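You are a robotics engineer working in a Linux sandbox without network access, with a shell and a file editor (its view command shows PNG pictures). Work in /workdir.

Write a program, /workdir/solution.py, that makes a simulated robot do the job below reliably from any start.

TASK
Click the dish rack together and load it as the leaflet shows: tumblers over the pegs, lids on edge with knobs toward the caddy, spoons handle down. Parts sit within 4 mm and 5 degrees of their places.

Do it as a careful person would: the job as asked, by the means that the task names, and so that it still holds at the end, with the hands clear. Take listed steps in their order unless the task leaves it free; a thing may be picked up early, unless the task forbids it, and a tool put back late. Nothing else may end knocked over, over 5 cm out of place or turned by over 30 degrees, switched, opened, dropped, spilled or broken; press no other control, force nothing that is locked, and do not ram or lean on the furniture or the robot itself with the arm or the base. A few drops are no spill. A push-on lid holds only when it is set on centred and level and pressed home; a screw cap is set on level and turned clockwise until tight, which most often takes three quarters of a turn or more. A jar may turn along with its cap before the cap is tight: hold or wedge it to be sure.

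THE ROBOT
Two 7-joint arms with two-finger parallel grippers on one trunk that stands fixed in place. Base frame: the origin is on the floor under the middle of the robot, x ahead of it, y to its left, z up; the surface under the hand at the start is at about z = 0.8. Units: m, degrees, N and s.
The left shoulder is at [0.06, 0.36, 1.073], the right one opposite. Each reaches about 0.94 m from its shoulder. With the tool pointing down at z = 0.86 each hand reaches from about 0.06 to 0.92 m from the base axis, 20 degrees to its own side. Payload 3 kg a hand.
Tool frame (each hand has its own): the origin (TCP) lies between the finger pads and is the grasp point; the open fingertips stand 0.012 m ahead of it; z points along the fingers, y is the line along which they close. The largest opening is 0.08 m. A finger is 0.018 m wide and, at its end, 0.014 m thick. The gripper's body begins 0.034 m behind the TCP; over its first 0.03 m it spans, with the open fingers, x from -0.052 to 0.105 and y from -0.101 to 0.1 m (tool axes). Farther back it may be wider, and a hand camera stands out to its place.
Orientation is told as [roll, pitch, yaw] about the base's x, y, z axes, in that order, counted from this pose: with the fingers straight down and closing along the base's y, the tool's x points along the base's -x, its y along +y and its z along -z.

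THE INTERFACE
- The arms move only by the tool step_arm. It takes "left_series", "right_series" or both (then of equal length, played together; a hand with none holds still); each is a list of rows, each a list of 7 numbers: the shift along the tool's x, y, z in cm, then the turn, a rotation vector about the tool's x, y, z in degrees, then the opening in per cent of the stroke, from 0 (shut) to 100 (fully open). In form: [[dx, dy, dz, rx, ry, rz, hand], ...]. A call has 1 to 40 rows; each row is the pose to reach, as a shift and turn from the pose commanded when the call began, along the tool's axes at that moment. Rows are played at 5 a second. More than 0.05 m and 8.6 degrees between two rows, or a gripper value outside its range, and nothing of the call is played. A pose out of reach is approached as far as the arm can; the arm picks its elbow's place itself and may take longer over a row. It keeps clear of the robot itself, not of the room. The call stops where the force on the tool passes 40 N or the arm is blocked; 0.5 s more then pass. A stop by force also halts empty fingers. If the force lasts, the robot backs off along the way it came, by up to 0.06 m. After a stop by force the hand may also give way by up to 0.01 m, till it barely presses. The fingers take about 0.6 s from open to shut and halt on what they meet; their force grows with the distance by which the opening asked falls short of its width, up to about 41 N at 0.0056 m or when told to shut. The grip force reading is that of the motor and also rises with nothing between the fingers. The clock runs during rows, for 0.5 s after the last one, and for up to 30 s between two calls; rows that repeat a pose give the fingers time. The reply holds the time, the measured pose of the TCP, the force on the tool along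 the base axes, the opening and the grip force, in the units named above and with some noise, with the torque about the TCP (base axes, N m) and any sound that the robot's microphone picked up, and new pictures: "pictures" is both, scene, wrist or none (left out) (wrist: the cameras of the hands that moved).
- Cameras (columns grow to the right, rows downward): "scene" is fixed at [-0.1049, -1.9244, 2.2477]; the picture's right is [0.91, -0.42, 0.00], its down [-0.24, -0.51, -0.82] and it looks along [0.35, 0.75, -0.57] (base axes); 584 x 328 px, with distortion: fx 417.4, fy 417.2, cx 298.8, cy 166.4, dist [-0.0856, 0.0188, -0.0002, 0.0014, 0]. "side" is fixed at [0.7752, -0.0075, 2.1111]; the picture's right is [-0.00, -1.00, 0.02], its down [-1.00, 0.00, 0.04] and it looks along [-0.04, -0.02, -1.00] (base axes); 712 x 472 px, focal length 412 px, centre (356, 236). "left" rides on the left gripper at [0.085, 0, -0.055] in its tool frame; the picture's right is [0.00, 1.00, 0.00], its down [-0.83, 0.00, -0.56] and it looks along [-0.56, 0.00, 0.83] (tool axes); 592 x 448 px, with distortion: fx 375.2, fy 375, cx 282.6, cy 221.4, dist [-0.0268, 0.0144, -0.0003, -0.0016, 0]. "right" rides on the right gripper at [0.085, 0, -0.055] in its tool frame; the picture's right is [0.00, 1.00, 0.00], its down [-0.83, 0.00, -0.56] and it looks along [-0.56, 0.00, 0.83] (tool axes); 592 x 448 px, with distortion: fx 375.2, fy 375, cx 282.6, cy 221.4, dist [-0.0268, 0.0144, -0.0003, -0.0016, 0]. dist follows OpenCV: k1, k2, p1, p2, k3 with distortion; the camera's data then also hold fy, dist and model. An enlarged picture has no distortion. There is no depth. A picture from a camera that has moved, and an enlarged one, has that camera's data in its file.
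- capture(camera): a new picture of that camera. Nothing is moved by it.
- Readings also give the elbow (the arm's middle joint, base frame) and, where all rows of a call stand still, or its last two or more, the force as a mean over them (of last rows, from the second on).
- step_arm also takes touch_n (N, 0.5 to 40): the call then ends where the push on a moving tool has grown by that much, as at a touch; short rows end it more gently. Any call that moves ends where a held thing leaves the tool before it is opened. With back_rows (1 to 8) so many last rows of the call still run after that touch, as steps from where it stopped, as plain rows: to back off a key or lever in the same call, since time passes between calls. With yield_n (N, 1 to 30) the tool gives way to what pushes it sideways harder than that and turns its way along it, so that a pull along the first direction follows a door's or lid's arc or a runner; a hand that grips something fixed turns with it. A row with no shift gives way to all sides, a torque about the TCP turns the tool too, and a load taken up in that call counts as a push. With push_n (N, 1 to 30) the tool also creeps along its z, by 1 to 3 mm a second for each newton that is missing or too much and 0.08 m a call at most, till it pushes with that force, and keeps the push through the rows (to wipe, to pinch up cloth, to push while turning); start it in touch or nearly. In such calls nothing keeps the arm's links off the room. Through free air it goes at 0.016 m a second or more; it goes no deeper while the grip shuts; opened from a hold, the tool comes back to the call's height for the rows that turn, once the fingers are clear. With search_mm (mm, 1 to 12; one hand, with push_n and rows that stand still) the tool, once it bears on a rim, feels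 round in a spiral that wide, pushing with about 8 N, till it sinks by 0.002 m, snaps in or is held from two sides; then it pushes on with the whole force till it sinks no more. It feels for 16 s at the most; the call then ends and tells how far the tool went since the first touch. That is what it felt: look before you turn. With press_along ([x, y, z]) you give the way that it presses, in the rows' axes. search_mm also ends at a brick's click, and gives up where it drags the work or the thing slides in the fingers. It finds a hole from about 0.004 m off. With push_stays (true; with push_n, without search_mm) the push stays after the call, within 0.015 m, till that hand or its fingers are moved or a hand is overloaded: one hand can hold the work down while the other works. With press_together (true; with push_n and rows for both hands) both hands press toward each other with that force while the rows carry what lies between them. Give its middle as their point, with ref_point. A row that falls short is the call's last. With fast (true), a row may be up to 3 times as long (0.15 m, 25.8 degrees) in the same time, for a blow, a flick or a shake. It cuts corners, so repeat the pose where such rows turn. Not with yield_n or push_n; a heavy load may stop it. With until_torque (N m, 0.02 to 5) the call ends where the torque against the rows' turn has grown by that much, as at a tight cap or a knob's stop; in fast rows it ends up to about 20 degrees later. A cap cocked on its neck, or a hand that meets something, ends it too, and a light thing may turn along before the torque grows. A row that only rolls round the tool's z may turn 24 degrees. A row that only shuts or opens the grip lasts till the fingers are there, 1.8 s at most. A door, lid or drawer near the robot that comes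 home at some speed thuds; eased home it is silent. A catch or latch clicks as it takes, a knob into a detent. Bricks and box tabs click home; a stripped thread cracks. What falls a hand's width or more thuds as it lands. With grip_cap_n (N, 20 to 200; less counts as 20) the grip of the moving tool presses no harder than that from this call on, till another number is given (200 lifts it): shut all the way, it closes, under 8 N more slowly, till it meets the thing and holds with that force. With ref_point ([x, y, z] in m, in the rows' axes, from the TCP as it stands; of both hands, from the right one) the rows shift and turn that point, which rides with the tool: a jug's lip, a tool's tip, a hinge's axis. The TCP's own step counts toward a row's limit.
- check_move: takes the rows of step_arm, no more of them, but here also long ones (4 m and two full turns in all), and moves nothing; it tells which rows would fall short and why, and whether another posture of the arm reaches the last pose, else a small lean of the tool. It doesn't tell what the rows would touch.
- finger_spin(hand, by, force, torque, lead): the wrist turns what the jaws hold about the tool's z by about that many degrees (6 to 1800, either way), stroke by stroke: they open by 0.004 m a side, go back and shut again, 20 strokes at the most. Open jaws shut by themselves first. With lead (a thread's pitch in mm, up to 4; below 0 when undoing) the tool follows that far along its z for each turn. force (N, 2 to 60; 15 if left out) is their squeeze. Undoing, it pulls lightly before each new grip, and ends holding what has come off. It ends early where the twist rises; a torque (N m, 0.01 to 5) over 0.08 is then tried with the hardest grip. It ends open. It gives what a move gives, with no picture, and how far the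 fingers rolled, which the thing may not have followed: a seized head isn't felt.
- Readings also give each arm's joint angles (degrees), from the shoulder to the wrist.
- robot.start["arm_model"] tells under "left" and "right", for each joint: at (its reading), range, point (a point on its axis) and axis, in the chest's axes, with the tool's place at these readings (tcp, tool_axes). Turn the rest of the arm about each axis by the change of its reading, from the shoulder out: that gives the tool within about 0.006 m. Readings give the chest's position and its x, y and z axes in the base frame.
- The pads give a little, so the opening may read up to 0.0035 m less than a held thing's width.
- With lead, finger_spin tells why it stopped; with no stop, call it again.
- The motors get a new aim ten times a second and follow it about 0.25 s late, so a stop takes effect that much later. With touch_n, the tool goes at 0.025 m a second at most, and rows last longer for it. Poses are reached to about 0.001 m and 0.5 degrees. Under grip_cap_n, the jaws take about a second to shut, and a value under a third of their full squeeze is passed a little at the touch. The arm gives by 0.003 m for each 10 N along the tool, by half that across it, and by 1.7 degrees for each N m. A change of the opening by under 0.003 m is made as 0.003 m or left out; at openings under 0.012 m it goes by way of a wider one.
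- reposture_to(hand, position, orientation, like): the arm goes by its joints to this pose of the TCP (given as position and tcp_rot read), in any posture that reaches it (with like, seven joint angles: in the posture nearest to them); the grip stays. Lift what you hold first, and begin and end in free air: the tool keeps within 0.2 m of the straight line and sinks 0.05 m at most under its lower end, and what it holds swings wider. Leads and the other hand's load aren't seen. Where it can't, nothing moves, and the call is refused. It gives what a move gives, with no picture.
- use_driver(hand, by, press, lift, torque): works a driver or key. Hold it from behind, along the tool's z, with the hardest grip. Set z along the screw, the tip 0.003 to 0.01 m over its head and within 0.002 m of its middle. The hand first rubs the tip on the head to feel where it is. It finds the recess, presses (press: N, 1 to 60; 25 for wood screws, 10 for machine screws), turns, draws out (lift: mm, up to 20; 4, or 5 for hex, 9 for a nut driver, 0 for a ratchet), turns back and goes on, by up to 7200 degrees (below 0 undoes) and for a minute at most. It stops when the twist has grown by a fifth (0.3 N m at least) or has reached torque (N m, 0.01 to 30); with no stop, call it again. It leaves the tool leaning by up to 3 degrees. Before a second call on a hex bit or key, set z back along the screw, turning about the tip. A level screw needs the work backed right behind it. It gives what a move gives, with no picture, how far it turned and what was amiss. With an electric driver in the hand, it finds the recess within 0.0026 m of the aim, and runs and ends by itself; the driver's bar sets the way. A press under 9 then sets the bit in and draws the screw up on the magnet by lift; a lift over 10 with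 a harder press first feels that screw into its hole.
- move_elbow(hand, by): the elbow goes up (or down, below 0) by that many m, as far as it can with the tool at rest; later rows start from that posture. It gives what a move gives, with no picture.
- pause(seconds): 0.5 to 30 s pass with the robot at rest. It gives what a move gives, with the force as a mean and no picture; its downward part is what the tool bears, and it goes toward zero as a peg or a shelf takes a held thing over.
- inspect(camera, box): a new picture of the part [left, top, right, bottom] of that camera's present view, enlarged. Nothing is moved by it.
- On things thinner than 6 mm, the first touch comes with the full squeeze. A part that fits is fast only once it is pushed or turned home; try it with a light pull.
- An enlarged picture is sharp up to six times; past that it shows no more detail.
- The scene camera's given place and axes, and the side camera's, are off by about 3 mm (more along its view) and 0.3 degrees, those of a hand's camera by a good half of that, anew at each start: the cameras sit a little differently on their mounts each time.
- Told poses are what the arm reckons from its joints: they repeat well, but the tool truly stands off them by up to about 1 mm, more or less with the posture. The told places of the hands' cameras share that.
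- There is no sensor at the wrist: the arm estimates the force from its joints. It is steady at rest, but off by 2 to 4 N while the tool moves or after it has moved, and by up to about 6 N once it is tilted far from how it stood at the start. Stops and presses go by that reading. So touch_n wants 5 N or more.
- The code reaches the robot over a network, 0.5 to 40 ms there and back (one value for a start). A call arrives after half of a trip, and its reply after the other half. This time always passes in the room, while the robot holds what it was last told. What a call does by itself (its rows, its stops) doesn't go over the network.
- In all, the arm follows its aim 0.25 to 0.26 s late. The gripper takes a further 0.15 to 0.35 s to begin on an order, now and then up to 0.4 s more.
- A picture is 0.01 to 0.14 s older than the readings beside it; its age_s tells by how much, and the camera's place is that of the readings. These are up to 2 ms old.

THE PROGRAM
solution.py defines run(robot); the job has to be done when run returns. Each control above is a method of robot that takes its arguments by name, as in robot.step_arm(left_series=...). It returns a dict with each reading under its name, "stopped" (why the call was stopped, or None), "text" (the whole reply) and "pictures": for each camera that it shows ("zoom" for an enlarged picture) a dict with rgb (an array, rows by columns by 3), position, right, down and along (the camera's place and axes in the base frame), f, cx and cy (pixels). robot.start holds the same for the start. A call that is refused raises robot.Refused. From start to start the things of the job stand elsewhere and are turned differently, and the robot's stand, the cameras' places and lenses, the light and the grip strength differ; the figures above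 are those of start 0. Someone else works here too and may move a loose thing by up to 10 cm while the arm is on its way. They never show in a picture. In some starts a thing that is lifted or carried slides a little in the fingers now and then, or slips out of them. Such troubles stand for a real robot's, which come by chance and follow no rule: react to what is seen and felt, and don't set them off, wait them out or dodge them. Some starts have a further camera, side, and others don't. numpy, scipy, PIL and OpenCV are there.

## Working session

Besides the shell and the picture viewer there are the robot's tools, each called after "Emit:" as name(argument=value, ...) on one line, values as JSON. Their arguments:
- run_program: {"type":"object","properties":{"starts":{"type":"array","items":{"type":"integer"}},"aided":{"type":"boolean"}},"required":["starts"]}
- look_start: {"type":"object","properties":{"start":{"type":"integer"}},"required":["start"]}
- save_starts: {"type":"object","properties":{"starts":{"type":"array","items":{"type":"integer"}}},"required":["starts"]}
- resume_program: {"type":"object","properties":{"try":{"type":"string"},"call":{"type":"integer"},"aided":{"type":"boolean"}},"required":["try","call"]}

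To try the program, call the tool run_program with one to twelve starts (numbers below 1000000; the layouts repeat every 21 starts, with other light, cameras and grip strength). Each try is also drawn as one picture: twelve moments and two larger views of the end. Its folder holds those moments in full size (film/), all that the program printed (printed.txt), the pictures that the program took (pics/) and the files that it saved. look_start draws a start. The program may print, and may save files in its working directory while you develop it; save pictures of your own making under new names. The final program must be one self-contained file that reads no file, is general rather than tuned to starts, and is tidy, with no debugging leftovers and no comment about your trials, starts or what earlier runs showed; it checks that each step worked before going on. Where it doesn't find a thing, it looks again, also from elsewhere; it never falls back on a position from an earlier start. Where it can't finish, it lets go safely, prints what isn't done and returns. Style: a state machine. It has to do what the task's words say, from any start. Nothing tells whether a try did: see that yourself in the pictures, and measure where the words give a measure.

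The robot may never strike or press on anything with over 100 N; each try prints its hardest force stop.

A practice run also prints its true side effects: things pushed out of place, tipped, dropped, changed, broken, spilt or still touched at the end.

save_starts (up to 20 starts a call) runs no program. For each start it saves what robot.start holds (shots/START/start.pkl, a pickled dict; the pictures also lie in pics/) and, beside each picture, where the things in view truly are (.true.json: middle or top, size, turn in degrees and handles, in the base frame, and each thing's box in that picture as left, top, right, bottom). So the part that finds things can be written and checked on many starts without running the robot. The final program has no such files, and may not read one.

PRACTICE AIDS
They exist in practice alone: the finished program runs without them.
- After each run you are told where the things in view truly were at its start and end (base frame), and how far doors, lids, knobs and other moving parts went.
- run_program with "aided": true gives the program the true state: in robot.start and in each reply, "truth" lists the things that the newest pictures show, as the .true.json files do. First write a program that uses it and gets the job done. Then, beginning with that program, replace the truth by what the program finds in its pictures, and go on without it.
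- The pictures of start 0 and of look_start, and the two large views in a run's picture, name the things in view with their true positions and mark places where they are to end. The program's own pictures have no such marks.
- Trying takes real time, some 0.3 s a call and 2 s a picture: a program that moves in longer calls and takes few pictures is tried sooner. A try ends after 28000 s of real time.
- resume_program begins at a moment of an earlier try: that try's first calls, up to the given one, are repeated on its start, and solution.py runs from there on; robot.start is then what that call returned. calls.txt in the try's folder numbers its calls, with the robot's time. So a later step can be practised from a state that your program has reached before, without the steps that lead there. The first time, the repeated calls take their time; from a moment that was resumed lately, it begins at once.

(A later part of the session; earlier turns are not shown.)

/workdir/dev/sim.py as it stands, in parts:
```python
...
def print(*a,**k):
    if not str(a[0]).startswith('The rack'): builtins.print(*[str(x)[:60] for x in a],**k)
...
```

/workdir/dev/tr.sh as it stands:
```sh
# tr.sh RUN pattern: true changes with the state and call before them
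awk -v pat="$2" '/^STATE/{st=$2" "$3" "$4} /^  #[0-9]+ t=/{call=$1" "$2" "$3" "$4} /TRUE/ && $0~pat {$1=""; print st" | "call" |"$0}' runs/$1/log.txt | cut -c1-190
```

Emit:
run_program(starts=[329,330,331,320,323,325,327,338,341,335], aided=true)

```text
start 329: the program ran to its end; ended at 1536 s after 1064 calls; force stops 0; side effects: none; picture: runs/054_start329/film.png
truly, at the start (base frame, m): rack base middle [0.807, -0.172, 0.829], turned -7.0 degrees; small tumbler middle [0.468, -0.446, 0.844], turned -91.0 degrees; small tumbler middle [0.467, -0.551, 0.844], turned -91.0 degrees; small tumbler middle [0.465, -0.656, 0.844], turned -91.0 degrees; small tumbler middle [0.563, -0.447, 0.844], turned -91.0 degrees; small tumbler middle [0.562, -0.552, 0.844], turned -91.0 degrees; small tumbler middle [0.56, -0.657, 0.844], turned -91.0 degrees; rack basket middle [0.868, 0.288, 0.837], turned -166.0 degrees; large washed lid middle [0.85, -0.49, 0.823], turned -180.0 degrees; large washed lid middle [0.856, -0.706, 0.823], turned 178.0 degrees; small washed lid middle [0.689, -0.489, 0.823], turned 93.0 degrees; small washed lid middle [0.693, -0.753, 0.823], turned -96.0 degrees; spoon caddy middle [0.547, 0.389, 0.842], turned -179.0 degrees; red-handled spoon middle [0.488, -0.022, 0.805], turned 82.0 degrees; red-handled spoon middle [0.534, -0.089, 0.805], turned 87.0 degrees; red-handled spoon middle [0.553, -0.149, 0.805], turned 94.0 degrees
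truly, at the end (base frame, m): rack base middle [0.771, -0.129, 0.829], turned 0.0 degrees; small tumbler middle [0.468, -0.446, 0.844], turned -91.0 degrees; small tumbler middle [0.467, -0.551, 0.844], turned -91.0 degrees; small tumbler middle [0.465, -0.656, 0.844], turned -91.0 degrees; small tumbler middle [0.563, -0.447, 0.844], turned -91.0 degrees; small tumbler middle [0.562, -0.552, 0.844], turned -91.0 degrees; small tumbler middle [0.56, -0.657, 0.844], turned -91.0 degrees; rack basket middle [0.77, -0.13, 0.979], turned -180.0 degrees; large washed lid middle [0.85, -0.49, 0.823], turned -180.0 degrees; large washed lid middle [0.856, -0.706, 0.823], turned 178.0 degrees; small washed lid middle [0.77, -0.146, 1.023], turned -3.0 degrees; small washed lid middle [0.77, -0.215, 1.023], turned -66.0 degrees; spoon caddy middle [0.77, -0.287, 1.003], turned -180.0 degrees; red-handled spoon middle [0.73, -0.286, 1.045], turned 180.0 degrees; red-handled spoon middle [0.77, -0.285, 1.045], turned -180.0 degrees; red-handled spoon middle [0.85, -0.285, 1.045], turned 176.0 degrees
survey 1 missing []
#165 lid 3 r3/5 [771.9 -145.6 1021.6] [771.7 -127.4 1022.5]
#189 lid 3 r3/5 [770.7 -145.8 1021.1] [770.9 -128.2 1022.5]
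#213 lid 3 r3/5 [770.4 -146.0 1022.2] [770.6 -126.7 1022.4]
#237 lid 3 r2/5 [770.2 -145.7 1022.6] [770.2 -125.6 1022.4]
#261 lid 3 r3/5 [770.0 -145.6 1021.4] [770.2 -127.3 1022.5]
#285 lid 3 r3/5 [769.9 -145.5 1021.7] [770.1 -128.1 1022.5]
#309 lid 3 r3/4 [770.0 -145.8 1022.9] [769.9 -126.8 1022.4]
#360 lid 4 HAND l4/12 [769.1 -215.6 1022.8] [688.5 194.9 1086.2]
#408 lid 4 HAND l4/12 [769.1 -215.8 1024.1] [681.2 40.2 1155.9]
#454 lid 4 HAND l4/11 [769.1 -216.7 1022.5] [636.5 221.9 1128.8]
#499 lid 4 HAND l4/11 [769.2 -216.0 1023.2] [645.0 -227.8 1135.0]
#540 lid 4 HAND l4/12 [768.5 -215.3 1023.9] [642.1 98.6 1133.4]
#583 lid 4 HAND l4/12 [769.2 -215.4 1022.9] [719.6 190.1 1111.2]
#627 lid 4 HAND l5/11 [769.3 -216.6 1022.7] [673.3 -235.2 1135.7]
#825 spoon 5 choose: no arm can bring a spoon to its seat
survey 2 missing []
#856 spoon 5 choose: no arm can bring a spoon to its seat
survey 3 missing []
#887 spoon 5 choose: no arm can bring a spoon to its seat
survey 4 missing []
#918 spoon 5 choose: no arm can bring a spoon to its seat
survey 5 missing []
#948 spoon 5 choose: no arm can bring a spoon to its seat
survey 6 missing []
#979 spoon 5 choose: no arm can bring a spoon to its seat
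survey 7 missing []
END 770 -146 1023 92; 770 -215 1023 90; 850 -285 1045 0; 770 -285 1045 0; 730 -286 1045 0;
Not done: tumbler 1, tumbler 2, tumbler 3, tumbler 4, tumbler 5, tumbler 6, lid 1, lid 2
calls 1060 sim 1536.3 real 2259

start 330: the program ran to its end; ended at 1379 s after 881 calls; force stops 0; side effects: none; picture: runs/054_start330/film.png
truly, at the start (base frame, m): rack base middle [0.775, -0.187, 0.829], turned -3.0 degrees; small tumbler middle [0.456, -0.512, 0.844], turned -87.0 degrees; small tumbler middle [0.461, -0.617, 0.844], turned -87.0 degrees; small tumbler middle [0.467, -0.722, 0.844], turned -87.0 degrees; small tumbler middle [0.551, -0.507, 0.844], turned -87.0 degrees; small tumbler middle [0.556, -0.612, 0.844], turned -87.0 degrees; small tumbler middle [0.562, -0.716, 0.844], turned -87.0 degrees; rack basket middle [0.839, 0.212, 0.837], turned 66.0 degrees; large washed lid middle [0.846, -0.506, 0.823], turned -87.0 degrees; large washed lid middle [0.856, -0.69, 0.823], turned -87.0 degrees; small washed lid middle [0.676, -0.52, 0.823], turned -87.0 degrees; small washed lid middle [0.685, -0.759, 0.823], turned 116.0 degrees; spoon caddy middle [0.517, 0.322, 0.842], turned -88.0 degrees; red-handled spoon middle [0.497, -0.079, 0.805], turned 83.0 degrees; red-handled spoon middle [0.508, -0.149, 0.805], turned 87.0 degrees; red-handled spoon middle [0.512, -0.2, 0.805], turned 90.0 degrees
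truly, at the end (base frame, m): rack base middle [0.76, -0.139, 0.829], turned 0.0 degrees; small tumbler middle [0.456, -0.512, 0.844], turned -87.0 degrees; small tumbler middle [0.461, -0.617, 0.844], turned -87.0 degrees; small tumbler middle [0.467, -0.722, 0.844], turned -87.0 degrees; small tumbler middle [0.551, -0.507, 0.844], turned -87.0 degrees; small tumbler middle [0.556, -0.612, 0.844], turned -87.0 degrees; small tumbler middle [0.562, -0.716, 0.844], turned -87.0 degrees; rack basket middle [0.761, -0.14, 0.979], turned -180.0 degrees; large washed lid middle [0.846, -0.506, 0.823], turned -87.0 degrees; large washed lid middle [0.856, -0.69, 0.823], turned -87.0 degrees; small washed lid middle [0.761, -0.156, 1.022], turned 175.0 degrees; small washed lid middle [0.761, -0.226, 1.022], turned 6.0 degrees; spoon caddy middle [0.76, -0.296, 1.003], turned -180.0 degrees; red-handled spoon middle [0.68, -0.288, 1.045], turned -180.0 degrees; red-handled spoon middle [0.719, -0.297, 1.045], turned -180.0 degrees; red-handled spoon middle [0.799, -0.288, 1.045], turned -180.0 degrees
survey 1 missing []
#178 lid 3 r2/5 [761.4 -154.5 1021.0] [762.1 -134.0 1022.2]
#202 lid 3 r3/5 [761.4 -154.0 1021.1] [762.0 -135.4 1022.2]
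#226 lid 3 r3/5 [760.9 -154.5 1021.2] [761.9 -136.9 1022.2]
#250 lid 3 r3/4 [761.5 -154.8 1021.4] [761.9 -135.3 1022.2]
#274 lid 3 r2/5 [761.5 -154.7 1021.5] [762.0 -134.2 1022.2]
#298 lid 3 r3/5 [760.9 -154.7 1020.9] [762.0 -135.8 1022.2]
#322 lid 3 r3/5 [760.8 -154.3 1021.3] [761.8 -136.4 1022.2]
#373 lid 4 HAND l4/11 [760.7 -224.6 1022.7] [723.5 -3.9 1170.4]
#425 lid 4 HAND l4/12 [760.9 -224.9 1022.4] [706.6 20.7 1127.9]
#469 lid 4 HAND l4/12 [760.9 -224.3 1022.8] [651.4 112.2 1144.0]
#517 lid 4 HAND l4/11 [761.4 -225.7 1022.5] [668.3 128.9 1134.3]
#564 lid 4 HAND l4/11 [761.5 -224.4 1022.5] [658.8 -39.1 1155.4]
#609 lid 4 HAND l4/12 [761.1 -224.5 1022.7] [615.9 -61.7 1162.7]
#655 lid 4 HAND l5/12 [760.9 -224.5 1023.0] [607.9 -114.1 1170.5]
END 761 -156 1022 93; 761 -226 1022 93; 799 -288 1045 5; 719 -297 1045 0; 680 -288 1045 6;
Not done: tumbler 1, tumbler 2, tumbler 3, tumbler 4, tumbler 5, tumbler 6, lid 1, lid 2
calls 870 sim 1378.6 real 2235

start 331: the program ran to its end; ended at 1350 s after 880 calls; force stops 0; side effects: none; picture: runs/054_start331/film.png
truly, at the start (base frame, m): rack base middle [0.757, -0.117, 0.829], turned -177.0 degrees; small tumbler middle [0.462, -0.404, 0.844], turned -90.0 degrees; small tumbler middle [0.462, -0.509, 0.844], turned -90.0 degrees; small tumbler middle [0.463, -0.614, 0.844], turned -90.0 degrees; small tumbler middle [0.557, -0.404, 0.844], turned -90.0 degrees; small tumbler middle [0.557, -0.509, 0.844], turned -90.0 degrees; small tumbler middle [0.558, -0.614, 0.844], turned -90.0 degrees; rack basket middle [0.905, 0.289, 0.837], turned -4.0 degrees; large washed lid middle [0.852, -0.416, 0.823], turned -90.0 degrees; large washed lid middle [0.853, -0.601, 0.823], turned -90.0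 degrees; small washed lid middle [0.682, -0.423, 0.823], turned -90.0 degrees; small washed lid middle [0.683, -0.588, 0.823], turned -90.0 degrees; spoon caddy middle [0.667, 0.406, 0.842], turned -75.0 degrees; red-handled spoon middle [0.492, 0.055, 0.805], turned 88.0 degrees; red-handled spoon middle [0.483, -0.016, 0.805], turned 90.0 degrees; red-handled spoon middle [0.536, -0.071, 0.805], turned 85.0 degrees
truly, at the end (base frame, m): rack base middle [0.763, -0.107, 0.829], turned -179.0 degrees; small tumbler middle [0.462, -0.404, 0.844], turned -90.0 degrees; small tumbler middle [0.462, -0.509, 0.844], turned -90.0 degrees; small tumbler middle [0.463, -0.614, 0.844], turned -90.0 degrees; small tumbler middle [0.557, -0.404, 0.844], turned -90.0 degrees; small tumbler middle [0.557, -0.509, 0.844], turned -90.0 degrees; small tumbler middle [0.558, -0.614, 0.844], turned -90.0 degrees; rack basket middle [0.764, -0.108, 0.979], turned -179.0 degrees; large washed lid middle [0.852, -0.416, 0.823], turned -90.0 degrees; large washed lid middle [0.853, -0.601, 0.823], turned -90.0 degrees; small washed lid middle [0.764, -0.125, 1.02], turned 179.0 degrees; small washed lid middle [0.765, -0.193, 1.023], turned -113.0 degrees; spoon caddy middle [0.769, -0.265, 1.003], turned -179.0 degrees; red-handled spoon middle [0.686, -0.264, 1.045], turned -179.0 degrees; red-handled spoon middle [0.726, -0.262, 1.045], turned -179.0 degrees; red-handled spoon middle [0.767, -0.262, 1.045], turned -179.0 degrees
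survey 1 missing []
#184 lid 3 r3/4 [760.0 -124.8 1023.1] [759.8 -104.8 1022.2]
#208 lid 3 r3/5 [760.5 -125.2 1023.3] [759.8 -106.1 1022.2]
#232 lid 3 r3/5 [759.7 -126.5 1020.3] [759.2 -107.2 1022.2]
#256 lid 3 r3/4 [759.3 -125.4 1022.8] [759.1 -106.1 1022.2]
#280 lid 3 r2/5 [759.0 -124.8 1022.7] [759.3 -105.0 1022.2]
#304 lid 3 r2/4 [759.5 -124.9 1023.5] [759.3 -106.5 1022.2]
#328 lid 3 r3/4 [759.1 -125.2 1022.9] [759.1 -107.5 1022.2]
#379 lid 4 HAND l5/11 [759.3 -195.5 1025.4] [704.2 178.7 1078.9]
#423 lid 4 HAND l4/12 [763.1 -191.6 1023.7] [648.4 -180.2 1142.9]
#466 lid 4 HAND l4/12 [762.5 -192.5 1023.9] [641.6 127.2 1130.3]
#508 lid 4 HAND l4/11 [762.5 -192.7 1023.7] [650.6 16.3 1149.0]
#551 lid 4 HAND l4/11 [762.6 -192.5 1023.8] [639.6 -195.8 1140.8]
#596 lid 4 HAND l4/12 [762.8 -192.6 1023.6] [623.2 -189.7 1164.8]
#637 lid 4 HAND l4/12 [763.3 -193.3 1022.9] [628.6 -102.8 1164.6]
END 764 -125 1020 100; 765 -193 1023 92; 767 -262 1045 0; 726 -262 1045 0; 686 -264 1045 0;
Not done: tumbler 1, tumbler 2, tumbler 3, tumbler 4, tumbler 5, tumbler 6, lid 1, lid 2
calls 868 sim 1349.8 real 2247

start 320: the program ran to its end; ended at 1212 s after 805 calls; force stops 0; side effects: none; picture: runs/054_start320/film.png
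truly, at the start (base frame, m): rack base middle [0.813, -0.056, 0.829], turned -79.0 degrees; small tumbler middle [0.463, -0.438, 0.844], turned -87.0 degrees; small tumbler middle [0.468, -0.543, 0.844], turned -87.0 degrees; small tumbler middle [0.474, -0.648, 0.844], turned -87.0 degrees; small tumbler middle [0.557, -0.433, 0.844], turned -87.0 degrees; small tumbler middle [0.563, -0.538, 0.844], turned -87.0 degrees; small tumbler middle [0.568, -0.643, 0.844], turned -87.0 degrees; rack basket middle [0.944, 0.343, 0.837], turned -57.0 degrees; large washed lid middle [0.848, -0.325, 0.822], turned 7.0 degrees; large washed lid middle [0.867, -0.662, 0.823], turned -171.0 degrees; small washed lid middle [0.683, -0.447, 0.823], turned -87.0 degrees; small washed lid middle [0.675, -0.626, 0.823], turned -175.0 degrees; spoon caddy middle [0.494, 0.451, 0.842], turned 52.0 degrees; red-handled spoon middle [0.495, 0.025, 0.805], turned 98.0 degrees; red-handled spoon middle [0.52, -0.048, 0.805], turned 94.0 degrees; red-handled spoon middle [0.507, -0.115, 0.805], turned 88.0 degrees
truly, at the end (base frame, m): rack base middle [0.76, -0.049, 0.829], turned 0.0 degrees; small tumbler middle [0.463, -0.438, 0.844], turned -87.0 degrees; small tumbler middle [0.468, -0.543, 0.844], turned -87.0 degrees; small tumbler middle [0.474, -0.648, 0.844], turned -87.0 degrees; small tumbler middle [0.557, -0.433, 0.844], turned -87.0 degrees; small tumbler middle [0.563, -0.538, 0.844], turned -87.0 degrees; small tumbler middle [0.568, -0.643, 0.844], turned -87.0 degrees; rack basket middle [0.761, -0.05, 0.979], turned 180.0 degrees; large washed lid middle [0.848, -0.325, 0.822], turned 7.0 degrees; large washed lid middle [0.867, -0.662, 0.823], turned -171.0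 degrees; small washed lid middle [0.761, -0.066, 1.022], turned 177.0 degrees; small washed lid middle [0.761, -0.135, 1.023], turned -1.0 degrees; spoon caddy middle [0.76, -0.205, 1.003], turned 0.0 degrees; red-handled spoon middle [0.68, -0.205, 1.045], turned -179.0 degrees; red-handled spoon middle [0.761, -0.205, 1.045], turned -179.0 degrees; red-handled spoon middle [0.721, -0.206, 1.045], turned -179.0 degrees
survey 1 missing []
#180 lid 3 r3/5 [762.1 -64.1 1021.7] [762.0 -45.1 1023.0]
#204 lid 3 r3/5 [761.6 -63.8 1021.0] [761.8 -46.4 1023.0]
#228 lid 3 r3/4 [762.0 -64.4 1020.9] [761.9 -45.3 1023.0]
#252 lid 3 r2/5 [761.6 -63.9 1021.0] [762.1 -43.9 1023.0]
#276 lid 3 r3/5 [762.3 -64.5 1021.9] [762.0 -45.6 1023.0]
#300 lid 3 r3/5 [761.5 -64.4 1021.7] [762.1 -46.4 1023.0]
#324 lid 3 r3/5 [761.7 -64.4 1022.0] [761.9 -45.0 1023.0]
#374 lid 4 HAND l4/12 [762.4 -134.8 1021.8] [672.0 211.4 1139.0]
#419 lid 4 HAND l4/12 [761.5 -134.3 1022.6] [630.1 -210.2 1151.2]
#462 lid 4 HAND l4/11 [761.0 -134.6 1022.8] [689.3 172.2 1128.7]
#508 lid 4 HAND l4/11 [761.5 -135.2 1022.3] [694.2 111.5 1120.9]
#554 lid 4 HAND l4/11 [761.2 -134.3 1022.8] [648.5 -119.4 1143.6]
#560 lid 4 approach: the small lid is no longer where it was
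survey 2 missing []
#678 spoon 3 approach: the spoon is no longer where it was
survey 3 missing []
END 761 -66 1022 93; 761 -135 1023 91; 761 -205 1045 0; 627 -344 1000 80; 721 -206 1045 0; 680 -205 1045 0;
Not done: tumbler 1, tumbler 2, tumbler 3, tumbler 4, tumbler 5, tumbler 6, lid 1, lid 2
calls 800 sim 1212.2 real 2011

start 323: the program ran to its end; ended at 1763 s after 1241 calls; force stops 0; side effects: none; picture: runs/054_start323/film.png
truly, at the start (base frame, m): rack base middle [0.726, -0.098, 0.829], turned -180.0 degrees; small tumbler middle [0.466, -0.378, 0.844], turned -92.0 degrees; small tumbler middle [0.463, -0.483, 0.844], turned -92.0 degrees; small tumbler middle [0.46, -0.588, 0.844], turned -92.0 degrees; small tumbler middle [0.561, -0.38, 0.844], turned -92.0 degrees; small tumbler middle [0.558, -0.485, 0.844], turned -92.0 degrees; small tumbler middle [0.555, -0.59, 0.844], turned -92.0 degrees; rack basket middle [0.814, 0.363, 0.837], turned 162.0 degrees; large washed lid middle [0.855, -0.404, 0.823], turned -92.0 degrees; large washed lid middle [0.85, -0.589, 0.823], turned -92.0 degrees; small washed lid middle [0.697, -0.37, 0.823], turned -7.0 degrees; small washed lid middle [0.68, -0.569, 0.823], turned -92.0 degrees; spoon caddy middle [0.565, 0.466, 0.842], turned -66.0 degrees; red-handled spoon middle [0.509, 0.036, 0.805], turned 82.0 degrees; red-handled spoon middle [0.509, -0.032, 0.805], turned 94.0 degrees; red-handled spoon middle [0.504, -0.105, 0.805], turned 93.0 degrees
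truly, at the end (base frame, m): rack base middle [0.761, -0.089, 0.829], turned 180.0 degrees; small tumbler middle [0.466, -0.378, 0.844], turned -92.0 degrees; small tumbler middle [0.463, -0.483, 0.844], turned -92.0 degrees; small tumbler middle [0.46, -0.588, 0.844], turned -92.0 degrees; small tumbler middle [0.561, -0.38, 0.844], turned -92.0 degrees; small tumbler middle [0.558, -0.485, 0.844], turned -92.0 degrees; small tumbler middle [0.555, -0.59, 0.844], turned -92.0 degrees; rack basket middle [0.761, -0.09, 0.979], turned -180.0 degrees; large washed lid middle [0.855, -0.404, 0.823], turned -92.0 degrees; large washed lid middle [0.85, -0.589, 0.823], turned -92.0 degrees; small washed lid middle [0.761, -0.105, 1.023], turned -180.0 degrees; small washed lid middle [0.762, -0.176, 1.022], turned -177.0 degrees; spoon caddy middle [0.762, -0.245, 1.003], turned -180.0 degrees; red-handled spoon middle [0.722, -0.245, 1.045], turned -180.0 degrees; red-handled spoon middle [0.763, -0.246, 1.045], turned -180.0 degrees; red-handled spoon middle [0.802, -0.247, 1.045], turned -179.0 degrees
survey 1 missing []
#162 lid 3 r3/5 [762.1 -105.1 1022.7] [761.9 -86.8 1023.4]
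#186 lid 3 r2/5 [761.6 -105.2 1022.7] [762.4 -85.3 1023.4]
#210 lid 3 r2/5 [762.0 -105.1 1022.0] [762.3 -87.2 1023.4]
#234 lid 3 r3/5 [761.9 -105.3 1021.4] [762.3 -87.9 1023.4]
#258 lid 3 r3/5 [762.0 -105.6 1022.5] [762.3 -86.5 1023.4]
#282 lid 3 r3/5 [762.2 -105.0 1021.7] [762.5 -85.4 1023.4]
#306 lid 3 r3/5 [761.7 -105.3 1021.4] [761.8 -87.0 1023.4]
#356 lid 4 HAND l4/11 [762.0 -175.6 1023.7] [701.8 65.7 1126.0]
#403 lid 4 HAND l4/11 [761.8 -175.2 1023.1] [701.0 98.0 1148.5]
#450 lid 4 HAND l4/11 [761.4 -175.0 1024.0] [677.3 117.8 1147.3]
#497 lid 4 HAND l5/12 [761.2 -175.8 1023.7] [610.8 -153.0 1167.7]
#538 lid 4 HAND l4/11 [761.6 -175.8 1023.4] [716.4 184.1 1123.0]
#581 lid 4 HAND l4/11 [762.3 -175.6 1023.0] [712.1 210.8 1121.9]
#628 lid 4 HAND l4/12 [762.0 -175.4 1023.3] [663.4 -136.5 1154.5]
#828 spoon 5 choose: no arm can bring a spoon to its seat
survey 2 missing []
#860 spoon 5 choose: no arm can bring a spoon to its seat
survey 3 missing []
#891 spoon 5 choose: no arm can bring a spoon to its seat
survey 4 missing []
#921 spoon 5 choose: no arm can bring a spoon to its seat
survey 5 missing []
#952 spoon 5 choose: no arm can bring a spoon to its seat
survey 6 missing []
#983 spoon 5 choose: no arm can bring a spoon to its seat
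survey 7 missing []
#1013 spoon 5 choose: no arm can bring a spoon to its seat
survey 8 missing []
#1044 spoon 5 choose: no arm can bring a spoon to its seat
survey 9 missing []
#1075 spoon 5 choose: no arm can bring a spoon to its seat
survey 10 missing []
#1105 spoon 5 choose: no arm can bring a spoon to its seat
survey 11 missing []
#1136 spoon 5 choose: no arm can bring a spoon to its seat
survey 12 missing []
#1167 spoon 5 choose: no arm can bring a spoon to its seat
survey 13 missing []
#1197 spoon 5 choose: no arm can bring a spoon to its seat
survey 14 missing []
#1228 spoon 5 choose: no arm can bring a spoon to its seat
END 761 -105 1023 91; 762 -176 1022 94; 802 -247 1045 0; 763 -246 1045 0; 722 -245 1045 0;
Not done: tumbler 1, tumbler 2, tumbler 3, tumbler 4, tumbler 5, tumbler 6, lid 1, lid 2, spoon 5
calls 1233 sim 1763.1 real 2419

start 325: the program ran to its end; ended at 1311 s after 799 calls; force stops 0; side effects: none; picture: runs/054_start325/film.png
truly, at the start (base frame, m): rack base middle [0.833, -0.039, 0.829], turned -104.0 degrees; small tumbler middle [0.45, -0.441, 0.844], turned -90.0 degrees; small tumbler middle [0.451, -0.546, 0.844], turned -90.0 degrees; small tumbler middle [0.452, -0.651, 0.844], turned -90.0 degrees; small tumbler middle [0.545, -0.44, 0.844], turned -90.0 degrees; small tumbler middle [0.546, -0.545, 0.844], turned -90.0 degrees; small tumbler middle [0.547, -0.65, 0.844], turned -90.0 degrees; rack basket middle [0.845, 0.35, 0.837], turned -176.0 degrees; large washed lid middle [0.86, -0.335, 0.822], turned -86.0 degrees; large washed lid middle [0.842, -0.637, 0.823], turned -90.0 degrees; small washed lid middle [0.7, -0.362, 0.823], turned 1.0 degrees; small washed lid middle [0.672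, -0.624, 0.823], turned -90.0 degrees; spoon caddy middle [0.543, 0.402, 0.842], turned 81.0 degrees; red-handled spoon middle [0.509, 0.029, 0.805], turned 94.0 degrees; red-handled spoon middle [0.523, -0.045, 0.805], turned 95.0 degrees; red-handled spoon middle [0.525, -0.11, 0.805], turned 84.0 degrees
truly, at the end (base frame, m): rack base middle [0.761, -0.062, 0.829], turned -176.0 degrees; small tumbler middle [0.45, -0.441, 0.844], turned -90.0 degrees; small tumbler middle [0.451, -0.546, 0.844], turned -90.0 degrees; small tumbler middle [0.452, -0.651, 0.844], turned -90.0 degrees; small tumbler middle [0.545, -0.44, 0.844], turned -90.0 degrees; small tumbler middle [0.546, -0.545, 0.844], turned -90.0 degrees; small tumbler middle [0.547, -0.65, 0.844], turned -90.0 degrees; rack basket middle [0.761, -0.063, 0.979], turned -176.0 degrees; large washed lid middle [0.86, -0.335, 0.822], turned -86.0 degrees; large washed lid middle [0.842, -0.637, 0.823], turned -90.0 degrees; small washed lid middle [0.762, -0.078, 1.023], turned 15.0 degrees; small washed lid middle [0.766, -0.148, 1.023], turned -175.0 degrees; spoon caddy middle [0.77, -0.218, 1.003], turned 4.0 degrees; red-handled spoon middle [0.69, -0.223, 1.045], turned -176.0 degrees; red-handled spoon middle [0.731, -0.22, 1.045], turned -176.0 degrees; red-handled spoon middle [0.811, -0.216, 1.045], turned -176.0 degrees
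survey 1 missing []
#166 lid 3 r3/5 [761.8 -76.0 1022.4] [760.9 -58.0 1022.2]
#190 lid 3 r3/5 [762.1 -76.2 1022.6] [761.5 -59.5 1022.2]
#196 lid 3 approach: the small lid is no longer where it was
survey 2 missing []
#256 lid 4 HAND l4/12 [766.5 -146.7 1022.4] [613.1 188.4 1131.7]
#302 lid 4 HAND l4/12 [767.2 -147.2 1022.3] [641.8 -237.6 1165.5]
#347 lid 4 HAND l4/11 [766.2 -146.6 1022.4] [670.5 -187.5 1126.7]
#391 lid 4 HAND l4/11 [766.9 -147.0 1022.1] [682.2 139.1 1125.0]
#442 lid 4 HAND l4/12 [766.8 -146.9 1022.2] [675.9 -159.2 1144.3]
#483 lid 4 HAND l4/12 [767.2 -147.2 1021.9] [636.9 246.2 1155.5]
#528 lid 4 HAND l4/11 [765.9 -146.8 1022.5] [632.6 79.3 1121.0]
#715 spoon 5 approach: the spoon is no longer where it was
survey 3 missing []
END 700 -362 983 88; 762 -78 1023 91; 766 -148 1023 91; 811 -216 1045 0; 731 -220 1045 0; 690 -223 1045 0;
Not done: tumbler 1, tumbler 2, tumbler 3, tumbler 4, tumbler 5, tumbler 6, lid 1, lid 2
calls 786 sim 1311.0 real 2143

start 327: the program ran to its end; ended at 1319 s after 850 calls; force stops 0; side effects: none; picture: runs/054_start327/film.png
truly, at the start (base frame, m): rack base middle [0.738, -0.05, 0.829], turned 180.0 degrees; small tumbler middle [0.47, -0.35, 0.844], turned -88.0 degrees; small tumbler middle [0.473, -0.455, 0.844], turned -88.0 degrees; small tumbler middle [0.476, -0.56, 0.844], turned -88.0 degrees; small tumbler middle [0.565, -0.347, 0.844], turned -88.0 degrees; small tumbler middle [0.568, -0.452, 0.844], turned -88.0 degrees; small tumbler middle [0.571, -0.557, 0.844], turned -88.0 degrees; rack basket middle [0.907, 0.381, 0.837], turned -170.0 degrees; large washed lid middle [0.861, -0.354, 0.823], turned -88.0 degrees; large washed lid middle [0.866, -0.539, 0.823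], turned -88.0 degrees; small washed lid middle [0.691, -0.364, 0.823], turned -88.0 degrees; small washed lid middle [0.699, -0.605, 0.823], turned 93.0 degrees; spoon caddy middle [0.55, 0.454, 0.842], turned -19.0 degrees; red-handled spoon middle [0.519, 0.115, 0.805], turned 99.0 degrees; red-handled spoon middle [0.52, 0.026, 0.805], turned 84.0 degrees; red-handled spoon middle [0.496, -0.057, 0.805], turned 92.0 degrees
truly, at the end (base frame, m): rack base middle [0.76, -0.05, 0.829], turned -180.0 degrees; small tumbler middle [0.47, -0.35, 0.844], turned -88.0 degrees; small tumbler middle [0.473, -0.455, 0.844], turned -88.0 degrees; small tumbler middle [0.476, -0.56, 0.844], turned -88.0 degrees; small tumbler middle [0.565, -0.347, 0.844], turned -88.0 degrees; small tumbler middle [0.568, -0.452, 0.844], turned -88.0 degrees; small tumbler middle [0.571, -0.557, 0.844], turned -88.0 degrees; rack basket middle [0.761, -0.051, 0.979], turned -180.0 degrees; large washed lid middle [0.861, -0.354, 0.823], turned -88.0 degrees; large washed lid middle [0.866, -0.539, 0.823], turned -88.0 degrees; small washed lid middle [0.762, -0.066, 1.023], turned 180.0 degrees; small washed lid middle [0.762, -0.135, 1.023], turned 0.0 degrees; spoon caddy middle [0.763, -0.206, 1.003], turned -180.0 degrees; red-handled spoon middle [0.682, -0.206, 1.045], turned -180.0 degrees; red-handled spoon middle [0.723, -0.205, 1.045], turned -179.0 degrees; red-handled spoon middle [0.762, -0.205, 1.045], turned -180.0 degrees
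survey 1 missing []
#164 lid 3 r3/5 [761.7 -64.4 1022.2] [761.5 -46.6 1022.5]
#191 lid 3 r3/5 [761.6 -65.5 1021.9] [761.0 -45.2 1022.5]
#215 lid 3 r3/5 [762.0 -65.7 1021.7] [761.1 -46.8 1022.5]
#242 lid 3 r2/5 [761.0 -65.9 1022.5] [761.0 -47.7 1022.5]
#266 lid 3 r3/5 [761.4 -65.9 1022.4] [761.1 -46.5 1022.5]
#290 lid 3 r3/5 [763.0 -65.9 1022.6] [761.7 -45.2 1022.5]
#317 lid 3 r3/5 [762.4 -65.7 1022.3] [761.6 -46.9 1022.5]
#370 lid 4 HAND l4/11 [761.6 -138.6 1022.4] [672.0 211.4 1139.0]
#416 lid 4 HAND l4/11 [761.5 -135.9 1023.1] [660.5 164.0 1131.5]
#460 lid 4 HAND l4/11 [762.9 -135.7 1023.7] [674.8 -227.6 1137.8]
#503 lid 4 HAND l4/12 [760.9 -136.4 1023.0] [650.1 46.8 1209.3]
#545 lid 4 HAND l5/11 [761.8 -136.4 1023.4] [627.0 -102.4 1132.2]
#587 lid 4 HAND l4/11 [762.8 -135.9 1023.2] [631.9 -101.8 1166.5]
#627 lid 4 HAND l4/11 [761.5 -135.9 1023.7] [627.7 -200.6 1162.6]
END 691 -364 1027 89; 762 -66 1023 91; 762 -135 1023 90; 762 -205 1045 0; 723 -205 1045 0; 682 -206 1045 0; 803 -204 1045 0;
Not done: tumbler 1, tumbler 2, tumbler 3, tumbler 4, tumbler 5, tumbler 6, lid 1, lid 2
calls 835 sim 1319.4 real 2178

start 338: the program ran to its end; ended at 1356 s after 898 calls; force stops 0; side effects: none; picture: runs/054_start338/film.png
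truly, at the start (base frame, m): rack base middle [0.745, -0.072, 0.829], turned 171.0 degrees; small tumbler middle [0.46, -0.369, 0.844], turned -91.0 degrees; small tumbler middle [0.458, -0.474, 0.844], turned -91.0 degrees; small tumbler middle [0.456, -0.579, 0.844], turned -91.0 degrees; small tumbler middle [0.555, -0.371, 0.844], turned -91.0 degrees; small tumbler middle [0.553, -0.476, 0.844], turned -91.0 degrees; small tumbler middle [0.551, -0.581, 0.844], turned -91.0 degrees; rack basket middle [0.904, 0.353, 0.837], turned -160.0 degrees; large washed lid middle [0.849, -0.391, 0.823], turned -91.0 degrees; large washed lid middle [0.846, -0.576, 0.823], turned -91.0 degrees; small washed lid middle [0.679, -0.393, 0.823], turned -91.0 degrees; small washed lid middle [0.684, -0.633, 0.823], turned 10.0 degrees; spoon caddy middle [0.606, 0.473, 0.842], turned 0.0 degrees; red-handled spoon middle [0.486, 0.096, 0.805], turned 83.0 degrees; red-handled spoon middle [0.512, 0.024, 0.805], turned 95.0 degrees; red-handled spoon middle [0.512, -0.044, 0.805], turned 89.0 degrees
truly, at the end (base frame, m): rack base middle [0.76, -0.078, 0.829], turned -180.0 degrees; small tumbler middle [0.46, -0.369, 0.844], turned -91.0 degrees; small tumbler middle [0.458, -0.474, 0.844], turned -91.0 degrees; small tumbler middle [0.456, -0.579, 0.844], turned -91.0 degrees; small tumbler middle [0.555, -0.371, 0.844], turned -91.0 degrees; small tumbler middle [0.553, -0.476, 0.844], turned -91.0 degrees; small tumbler middle [0.551, -0.581, 0.844], turned -91.0 degrees; rack basket middle [0.761, -0.08, 0.979], turned -180.0 degrees; large washed lid middle [0.849, -0.391, 0.823], turned -91.0 degrees; large washed lid middle [0.846, -0.576, 0.823], turned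 -91.0 degrees; small washed lid middle [0.761, -0.095, 1.023], turned -177.0 degrees; small washed lid middle [0.762, -0.164, 1.023], turned 179.0 degrees; spoon caddy middle [0.763, -0.236, 1.003], turned 0.0 degrees; red-handled spoon middle [0.683, -0.235, 1.045], turned -180.0 degrees; red-handled spoon middle [0.722, -0.236, 1.045], turned -180.0 degrees; red-handled spoon middle [0.762, -0.236, 1.045], turned -180.0 degrees
survey 1 missing []
#142 lid 3 approach: the small lid is no longer where it was
survey 2 missing []
#205 lid 3 r3/5 [761.4 -93.8 1022.5] [760.1 -76.3 1022.1]
#229 lid 3 r3/5 [761.9 -93.5 1023.2] [760.5 -74.5 1022.0]
#253 lid 3 r3/5 [761.3 -93.6 1023.0] [760.5 -73.5 1022.1]
#277 lid 3 r3/5 [761.5 -93.5 1023.0] [760.4 -75.0 1022.1]
#304 lid 3 r3/5 [761.6 -96.1 1020.4] [760.4 -76.4 1022.1]
#328 lid 3 r3/5 [761.7 -94.7 1022.1] [760.7 -74.7 1022.0]
#352 lid 3 r3/5 [761.8 -93.5 1023.3] [760.7 -73.6 1022.1]
#402 lid 4 HAND l4/12 [762.0 -163.7 1023.0] [715.2 125.5 1143.7]
#444 lid 4 HAND l4/11 [762.8 -164.1 1021.8] [652.5 -174.1 1167.0]
#488 lid 4 HAND l5/11 [761.8 -164.5 1023.4] [686.2 -193.5 1134.1]
#534 lid 4 HAND l4/12 [762.2 -163.9 1022.9] [662.7 213.1 1119.4]
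#580 lid 4 HAND l4/12 [763.0 -164.5 1021.3] [609.3 -170.0 1126.1]
#624 lid 4 HAND l4/11 [761.3 -165.1 1023.2] [642.9 -234.3 1140.1]
#665 lid 4 HAND l5/11 [763.0 -165.0 1022.1] [626.6 -211.0 1164.6]
END 761 -95 1023 91; 762 -164 1023 91; 762 -236 1045 0; 722 -236 1045 0; 683 -235 1045 0;
Not done: tumbler 1, tumbler 2, tumbler 3, tumbler 4, tumbler 5, tumbler 6, lid 1, lid 2
calls 894 sim 1355.9 real 2144

start 341: the program ran to its end; ended at 1421 s after 909 calls; force stops 0; side effects: none; picture: runs/054_start341/film.png
truly, at the start (base frame, m): rack base middle [0.813, -0.056, 0.829], turned -79.0 degrees; small tumbler middle [0.463, -0.438, 0.844], turned -87.0 degrees; small tumbler middle [0.468, -0.543, 0.844], turned -87.0 degrees; small tumbler middle [0.474, -0.648, 0.844], turned -87.0 degrees; small tumbler middle [0.557, -0.433, 0.844], turned -87.0 degrees; small tumbler middle [0.563, -0.538, 0.844], turned -87.0 degrees; small tumbler middle [0.568, -0.643, 0.844], turned -87.0 degrees; rack basket middle [0.944, 0.343, 0.837], turned -57.0 degrees; large washed lid middle [0.848, -0.325, 0.822], turned 7.0 degrees; large washed lid middle [0.867, -0.662, 0.823], turned -171.0 degrees; small washed lid middle [0.683, -0.447, 0.823], turned -87.0 degrees; small washed lid middle [0.675, -0.626, 0.823], turned -175.0 degrees; spoon caddy middle [0.494, 0.451, 0.842], turned 52.0 degrees; red-handled spoon middle [0.495, 0.025, 0.805], turned 98.0 degrees; red-handled spoon middle [0.52, -0.048, 0.805], turned 94.0 degrees; red-handled spoon middle [0.507, -0.115, 0.805], turned 88.0 degrees
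truly, at the end (base frame, m): rack base middle [0.76, -0.061, 0.829], turned -176.0 degrees; small tumbler middle [0.463, -0.438, 0.844], turned -87.0 degrees; small tumbler middle [0.468, -0.543, 0.844], turned -87.0 degrees; small tumbler middle [0.474, -0.648, 0.844], turned -87.0 degrees; small tumbler middle [0.557, -0.433, 0.844], turned -87.0 degrees; small tumbler middle [0.563, -0.538, 0.844], turned -87.0 degrees; small tumbler middle [0.568, -0.643, 0.844], turned -87.0 degrees; rack basket middle [0.759, -0.062, 0.979], turned -176.0 degrees; large washed lid middle [0.848, -0.325, 0.822], turned 7.0 degrees; large washed lid middle [0.867, -0.662, 0.823], turned -171.0 degrees; small washed lid middle [0.76, -0.078, 1.022], turned -177.0 degrees; small washed lid middle [0.764, -0.147, 1.023], turned -170.0 degrees; spoon caddy middle [0.769, -0.218, 1.003], turned 4.0 degrees; red-handled spoon middle [0.689, -0.223, 1.045], turned -176.0 degrees; red-handled spoon middle [0.729, -0.22, 1.045], turned -175.0 degrees; red-handled spoon middle [0.769, -0.218, 1.045], turned -176.0 degrees
survey 1 missing []
#181 lid 3 r3/5 [760.4 -75.7 1022.5] [758.8 -55.6 1022.5]
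#205 lid 3 r3/5 [761.0 -75.7 1021.6] [758.6 -57.4 1022.5]
#232 lid 3 r3/5 [760.5 -77.6 1019.8] [758.8 -58.4 1022.5]
#259 lid 3 r3/4 [759.8 -76.1 1022.4] [758.3 -57.2 1022.4]
#283 lid 3 r3/5 [759.6 -75.4 1022.3] [758.1 -55.6 1022.5]
#310 lid 3 r3/5 [759.4 -75.4 1021.5] [757.9 -57.2 1022.5]
#334 lid 3 r3/5 [759.7 -76.1 1021.4] [758.0 -58.6 1022.5]
#384 lid 4 HAND l4/11 [763.1 -145.7 1022.7] [629.7 -206.9 1121.7]
#429 lid 4 HAND l4/11 [763.2 -145.3 1023.2] [636.8 -57.1 1152.1]
#474 lid 4 HAND l4/12 [763.5 -146.1 1022.6] [627.8 -134.8 1156.0]
#515 lid 4 HAND l4/11 [763.7 -147.7 1022.7] [624.1 142.6 1122.3]
#559 lid 4 HAND l4/11 [763.5 -145.8 1023.0] [663.9 -110.8 1170.3]
#602 lid 4 HAND l4/12 [763.4 -145.4 1023.0] [630.2 -229.8 1153.6]
#647 lid 4 HAND l5/12 [763.9 -145.5 1023.1] [654.2 -31.9 1160.1]
#721 spoon 1 approach: the spoon is no longer where it was
survey 2 missing []
END 760 -78 1022 94; 764 -147 1023 92; 769 -218 1045 0; 729 -220 1045 0; 689 -223 1045 0;
Not done: tumbler 1, tumbler 2, tumbler 3, tumbler 4, tumbler 5, tumbler 6, lid 1, lid 2
calls 902 sim 1420.8 real 2308

start 335: the program ran to its end; ended at 1312 s after 873 calls; force stops 0; side effects: none; picture: runs/054_start335/film.png
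truly, at the start (base frame, m): rack base middle [0.781, -0.106, 0.829], turned 176.0 degrees; small tumbler middle [0.473, -0.395, 0.844], turned -90.0 degrees; small tumbler middle [0.473, -0.5, 0.844], turned -90.0 degrees; small tumbler middle [0.473, -0.605, 0.844], turned -90.0 degrees; small tumbler middle [0.568, -0.395, 0.844], turned -90.0 degrees; small tumbler middle [0.568, -0.5, 0.844], turned -90.0 degrees; small tumbler middle [0.568, -0.605, 0.844], turned -90.0 degrees; rack basket middle [0.907, 0.325, 0.837], turned -129.0 degrees; large washed lid middle [0.863, -0.41, 0.823], turned -90.0 degrees; large washed lid middle [0.844, -0.681, 0.823], turned 86.0 degrees; small washed lid middle [0.693, -0.415, 0.823], turned -90.0 degrees; small washed lid middle [0.682, -0.595, 0.823], turned 175.0 degrees; spoon caddy middle [0.525, 0.457, 0.842], turned -51.0 degrees; red-handled spoon middle [0.537, 0.036, 0.805], turned 85.0 degrees; red-handled spoon middle [0.541, -0.034, 0.805], turned 84.0 degrees; red-handled spoon middle [0.519, -0.114, 0.805], turned 88.0 degrees
truly, at the end (base frame, m): rack base middle [0.761, -0.09, 0.829], turned 180.0 degrees; small tumbler middle [0.473, -0.395, 0.844], turned -90.0 degrees; small tumbler middle [0.473, -0.5, 0.844], turned -90.0 degrees; small tumbler middle [0.473, -0.605, 0.844], turned -90.0 degrees; small tumbler middle [0.568, -0.395, 0.844], turned -90.0 degrees; small tumbler middle [0.568, -0.5, 0.844], turned -90.0 degrees; small tumbler middle [0.568, -0.605, 0.844], turned -90.0 degrees; rack basket middle [0.759, -0.091, 0.979], turned 180.0 degrees; large washed lid middle [0.863, -0.41, 0.823], turned -90.0 degrees; large washed lid middle [0.844, -0.681, 0.823], turned 86.0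 degrees; small washed lid middle [0.759, -0.107, 1.023], turned 178.0 degrees; small washed lid middle [0.76, -0.176, 1.023], turned -1.0 degrees; spoon caddy middle [0.76, -0.247, 1.003], turned -180.0 degrees; red-handled spoon middle [0.679, -0.248, 1.045], turned -179.0 degrees; red-handled spoon middle [0.719, -0.247, 1.045], turned -179.0 degrees; red-handled spoon middle [0.759, -0.246, 1.045], turned -180.0 degrees
survey 1 missing []
#167 lid 3 r3/5 [760.7 -103.5 1022.2] [760.6 -84.6 1022.8]
#191 lid 3 r3/5 [759.8 -103.4 1022.9] [760.1 -85.8 1022.8]
#215 lid 3 r3/4 [759.8 -104.7 1022.6] [759.3 -85.5 1022.8]
#239 lid 3 r3/5 [759.3 -104.5 1021.9] [758.8 -84.4 1022.8]
#263 lid 3 r3/5 [759.1 -105.4 1021.7] [758.7 -85.9 1022.8]
#287 lid 3 r3/4 [759.0 -104.7 1022.4] [758.8 -87.0 1022.8]
#311 lid 3 r3/4 [758.6 -104.9 1022.1] [758.7 -85.7 1022.8]
#361 lid 4 HAND l4/12 [759.0 -174.7 1023.2] [712.8 130.9 1145.3]
#409 lid 4 HAND l4/12 [758.9 -174.9 1023.7] [729.6 108.9 1179.7]
#454 lid 4 HAND l4/11 [759.4 -175.4 1022.9] [640.0 -185.3 1204.9]
#499 lid 4 HAND l4/11 [759.2 -175.1 1023.0] [658.4 -95.8 1162.1]
#543 lid 4 HAND l4/11 [759.8 -175.0 1022.8] [712.2 67.5 1128.3]
#587 lid 4 HAND l4/12 [758.7 -176.6 1020.5] [631.6 122.0 1128.7]
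#630 lid 4 HAND l4/11 [758.9 -175.0 1023.0] [624.7 -149.7 1141.3]
END 759 -107 1023 92; 760 -176 1023 91; 759 -246 1045 0; 719 -247 1045 0; 679 -248 1045 0;
Not done: tumbler 1, tumbler 2, tumbler 3, tumbler 4, tumbler 5, tumbler 6, lid 1, lid 2
calls 862 sim 1312.2 real 2208
```

```bash
cd /workdir && cp sol_v12.py solution.py; python - <<'EOF'
import glob,collections,re
R=collections.defaultdict(list)
for d in sorted(glob.glob('runs/054_start*')):
    row=[]
    for l in open(d+'/log.txt'):
        if l.startswith('TRIAL'):
            w=l.split(); R[int(w[1])].append(int(w[2])); row.append(f'{w[1]}:{w[2]}/{w[8]}')
    print(d[-3:],*row)
for v in sorted(R): print(v,len(R[v]),sorted(collections.Counter(R[v]).items()))
EOF
for s in 330 331 320 341 323; do echo == $s; bash dev/tr.sh 054_start$s "small|red-h" | awk '/ caddy /{f=1} f' | cut -c1-150; done
```

```text
320 0:91/2.8 1:91/3.7 2:91/4.3 3:90/3.5 0:91/4.1 1:92/2.9 2:93/2.9 3:93/3.4 0:91/4.2 1:91/3.7 2:91/4.3 3:92/4.6 0:91/4.5
323 2:90/0.8 3:91/1.7 0:90/3.7 1:91/3.6 2:92/2.4 3:91/4.3 0:90/3.3 1:90/3.2 2:92/5.6 3:90/3.7 0:91/4.4 1:92/5.4 2:92/5.5 3:91/3.8 0:91/4.1 1:94/4.3
325 0:91/1.4 1:90/3.7 0:91/4.6 1:91/4.1 2:91/4.5 3:91/4.0 0:91/4.0 1:91/4.4 2:91/5.0 3:91/2.8
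327 2:90/3.9 3:91/3.7 0:91/3.4 1:93/3.1 2:92/2.8 3:92/4.3 0:91/3.9 1:90/2.9 2:100/5.6 3:90/3.5 0:91/4.2 1:91/3.7 2:91/4.1 3:90/3.2 0:91/4.2 1:90/3.8
329 0:91/3.3 1:92/5.1 2:93/2.8 3:92/5.5 0:91/3.5 1:91/3.8 2:92/2.4 3:92/2.8 0:91/4.7 1:90/3.7 2:94/4.7 3:93/6.2 0:91/4.2 1:91/4.6 2:93/4.3 3:90/3.9
330 3:91/3.4 0:90/3.1 1:90/3.5 2:92/5.2 3:91/4.4 0:91/4.5 1:91/4.4 2:91/4.2 3:91/4.3 0:91/3.8 1:90/3.9 2:92/5.4 3:90/3.8 0:91/4.3 1:90/3.7 2:93/5.4
331 3:91/1.8 0:93/3.0 1:100/9.7 2:92/3.2 3:91/4.1 0:90/3.8 1:90/3.4 2:91/4.6 3:92/3.6 0:91/4.7 1:91/4.3 2:91/4.8 3:91/4.3 0:91/3.9 1:92/4.9 2:92/5.2
335 0:91/3.2 1:92/2.0 2:92/2.6 3:91/4.2 0:95/5.1 1:92/2.1 2:93/3.7 3:92/2.3 0:90/3.5 1:92/5.4 2:92/5.7 3:91/4.5 0:91/3.6 1:100/9.5 2:91/4.6 3:90/4.0
338 1:91/0.8 2:92/5.6 3:91/4.3 0:91/4.1 1:100/9.6 2:94/4.8 3:91/4.3 0:91/1.0 1:90/3.6 2:91/4.6 3:91/4.6 0:90/3.6 1:92/5.7 2:94/4.1 3:91/3.9 0:90/3.4
341 3:91/2.1 0:91/3.6 1:100/9.6 2:92/2.3 3:91/4.6 0:91/3.9 1:91/4.3 2:93/3.1 3:91/4.9 0:90/3.9 1:92/5.4 2:93/4.5 3:91/5.2 0:90/3.6 1:90/3.9 2:92/4.2
0 39 [(90, 9), (91, 28), (93, 1), (95, 1)]
1 38 [(90, 11), (91, 12), (92, 9), (93, 1), (94, 1), (100, 4)]
2 37 [(90, 2), (91, 10), (92, 14), (93, 7), (94, 3), (100, 1)]
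3 37 [(90, 7), (91, 22), (92, 6), (93, 2)]
== 330
insert caddy  | #723 t=1076.5 r step | 723 step ('small', 761, -156, 1022, 93, 175) ('spoon', 761, -297, 1003, 0, -180) (16 listed)
insert spoon 2 | #776 t=1181.6 r step | 776 step ('red-h', 799, -295, 1046, 0, -180) (16 listed)
release spoon 2 | #777 t=1182.7 r step | 777 step ('red-h', 799, -288, 1045, 5, -180) (16 listed)
insert spoon 4 | #832 t=1302.0 r step | 832 step ('red-h', 720, -297, 1046, 1, -180) (16 listed)
release spoon 4 | #833 t=1303.2 r step | 833 step ('red-h', 719, -297, 1045, 0, -180) (16 listed)
insert spoon 5 | #859 t=1365.5 r step | 859 step ('red-h', 680, -296, 1046, 0, -179) (16 listed)
release spoon 5 | #860 t=1366.7 r step | 860 step ('red-h', 680, -294, 1045, 2, -179) (16 listed)
release spoon 5 | #861 t=1367.8 r step | 861 step ('red-h', 680, -288, 1045, 6, -180) (16 listed)
== 331
insert caddy  | #717 t=1030.5 r step | 717 step ('small', 763, -194, 1023, 92, -118) ('spoon', 764, -264, 1003, 0, -180) (16 listed)
carry spoon 1 | #734 t=1062.4 r repo | 734 repo ('rack ', 764, -108, 979, 0, -179) ('small', 764, -125, 1020, 100, 179) ('small', 765, -193, 1023, 92,
release spoon 1 | #746 t=1076.5 r step | 746 step ('small', 765, -193, 1023, 92, -113) (16 listed)
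insert spoon 3 | #800 t=1198.1 r step | 800 step ('red-h', 767, -263, 1046, 0, -179) (16 listed)
release spoon 3 | #801 t=1199.2 r step | 801 step ('red-h', 768, -262, 1045, 0, -179) (16 listed)
release spoon 3 | #802 t=1200.3 r step | 802 step ('red-h', 767, -262, 1045, 0, -179) (16 listed)
insert spoon 4 | #828 t=1264.9 r step | 828 step ('red-h', 726, -263, 1046, 0, -179) (16 listed)
release spoon 4 | #829 t=1266.0 r step | 829 step ('red-h', 727, -262, 1045, 1, -179) (16 listed)
release spoon 4 | #830 t=1267.1 r step | 830 step ('red-h', 727, -262, 1045, 0, -179) (16 listed)
release spoon 4 | #831 t=1268.6 r step | 831 step ('red-h', 726, -262, 1045, 0, -179) (16 listed)
insert spoon 5 | #857 t=1332.7 r step | 857 step ('red-h', 686, -264, 1045, 0, -179) (16 listed)
== 320
== 341
== 323
insert caddy  | #711 t=1050.5 r step | 711 step ('small', 761, -105, 1023, 91, -180) ('spoon', 762, -246, 1003, 0, -180) (16 listed)
insert spoon 2 | #765 t=1125.1 r step | 765 step ('red-h', 802, -246, 1046, 1, -180) (16 listed)
release spoon 2 | #766 t=1126.0 r step | 766 step ('red-h', 801, -247, 1045, 0, -179) (16 listed)
release spoon 2 | #767 t=1127.1 r step | 767 step ('red-h', 802, -247, 1045, 0, -179) (16 listed)
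insert spoon 3 | #794 t=1167.7 r step | 794 step ('red-h', 763, -246, 1046, 1, -180) (16 listed)
release spoon 3 | #795 t=1168.8 r step | 795 step ('red-h', 762, -246, 1045, 0, -180) (16 listed)
release spoon 3 | #796 t=1169.9 r step | 796 step ('red-h', 763, -246, 1045, 0, -180) (16 listed)
insert spoon 4 | #823 t=1205.7 r step | 823 step ('red-h', 723, -245, 1045, 1, -180) (16 listed)
release spoon 4 | #824 t=1206.9 r step | 824 step ('red-h', 721, -244, 1045, 1, -180) (16 listed)
release spoon 4 | #825 t=1208.0 r step | 825 step ('red-h', 722, -245, 1045, 0, -180) (16 listed)
```

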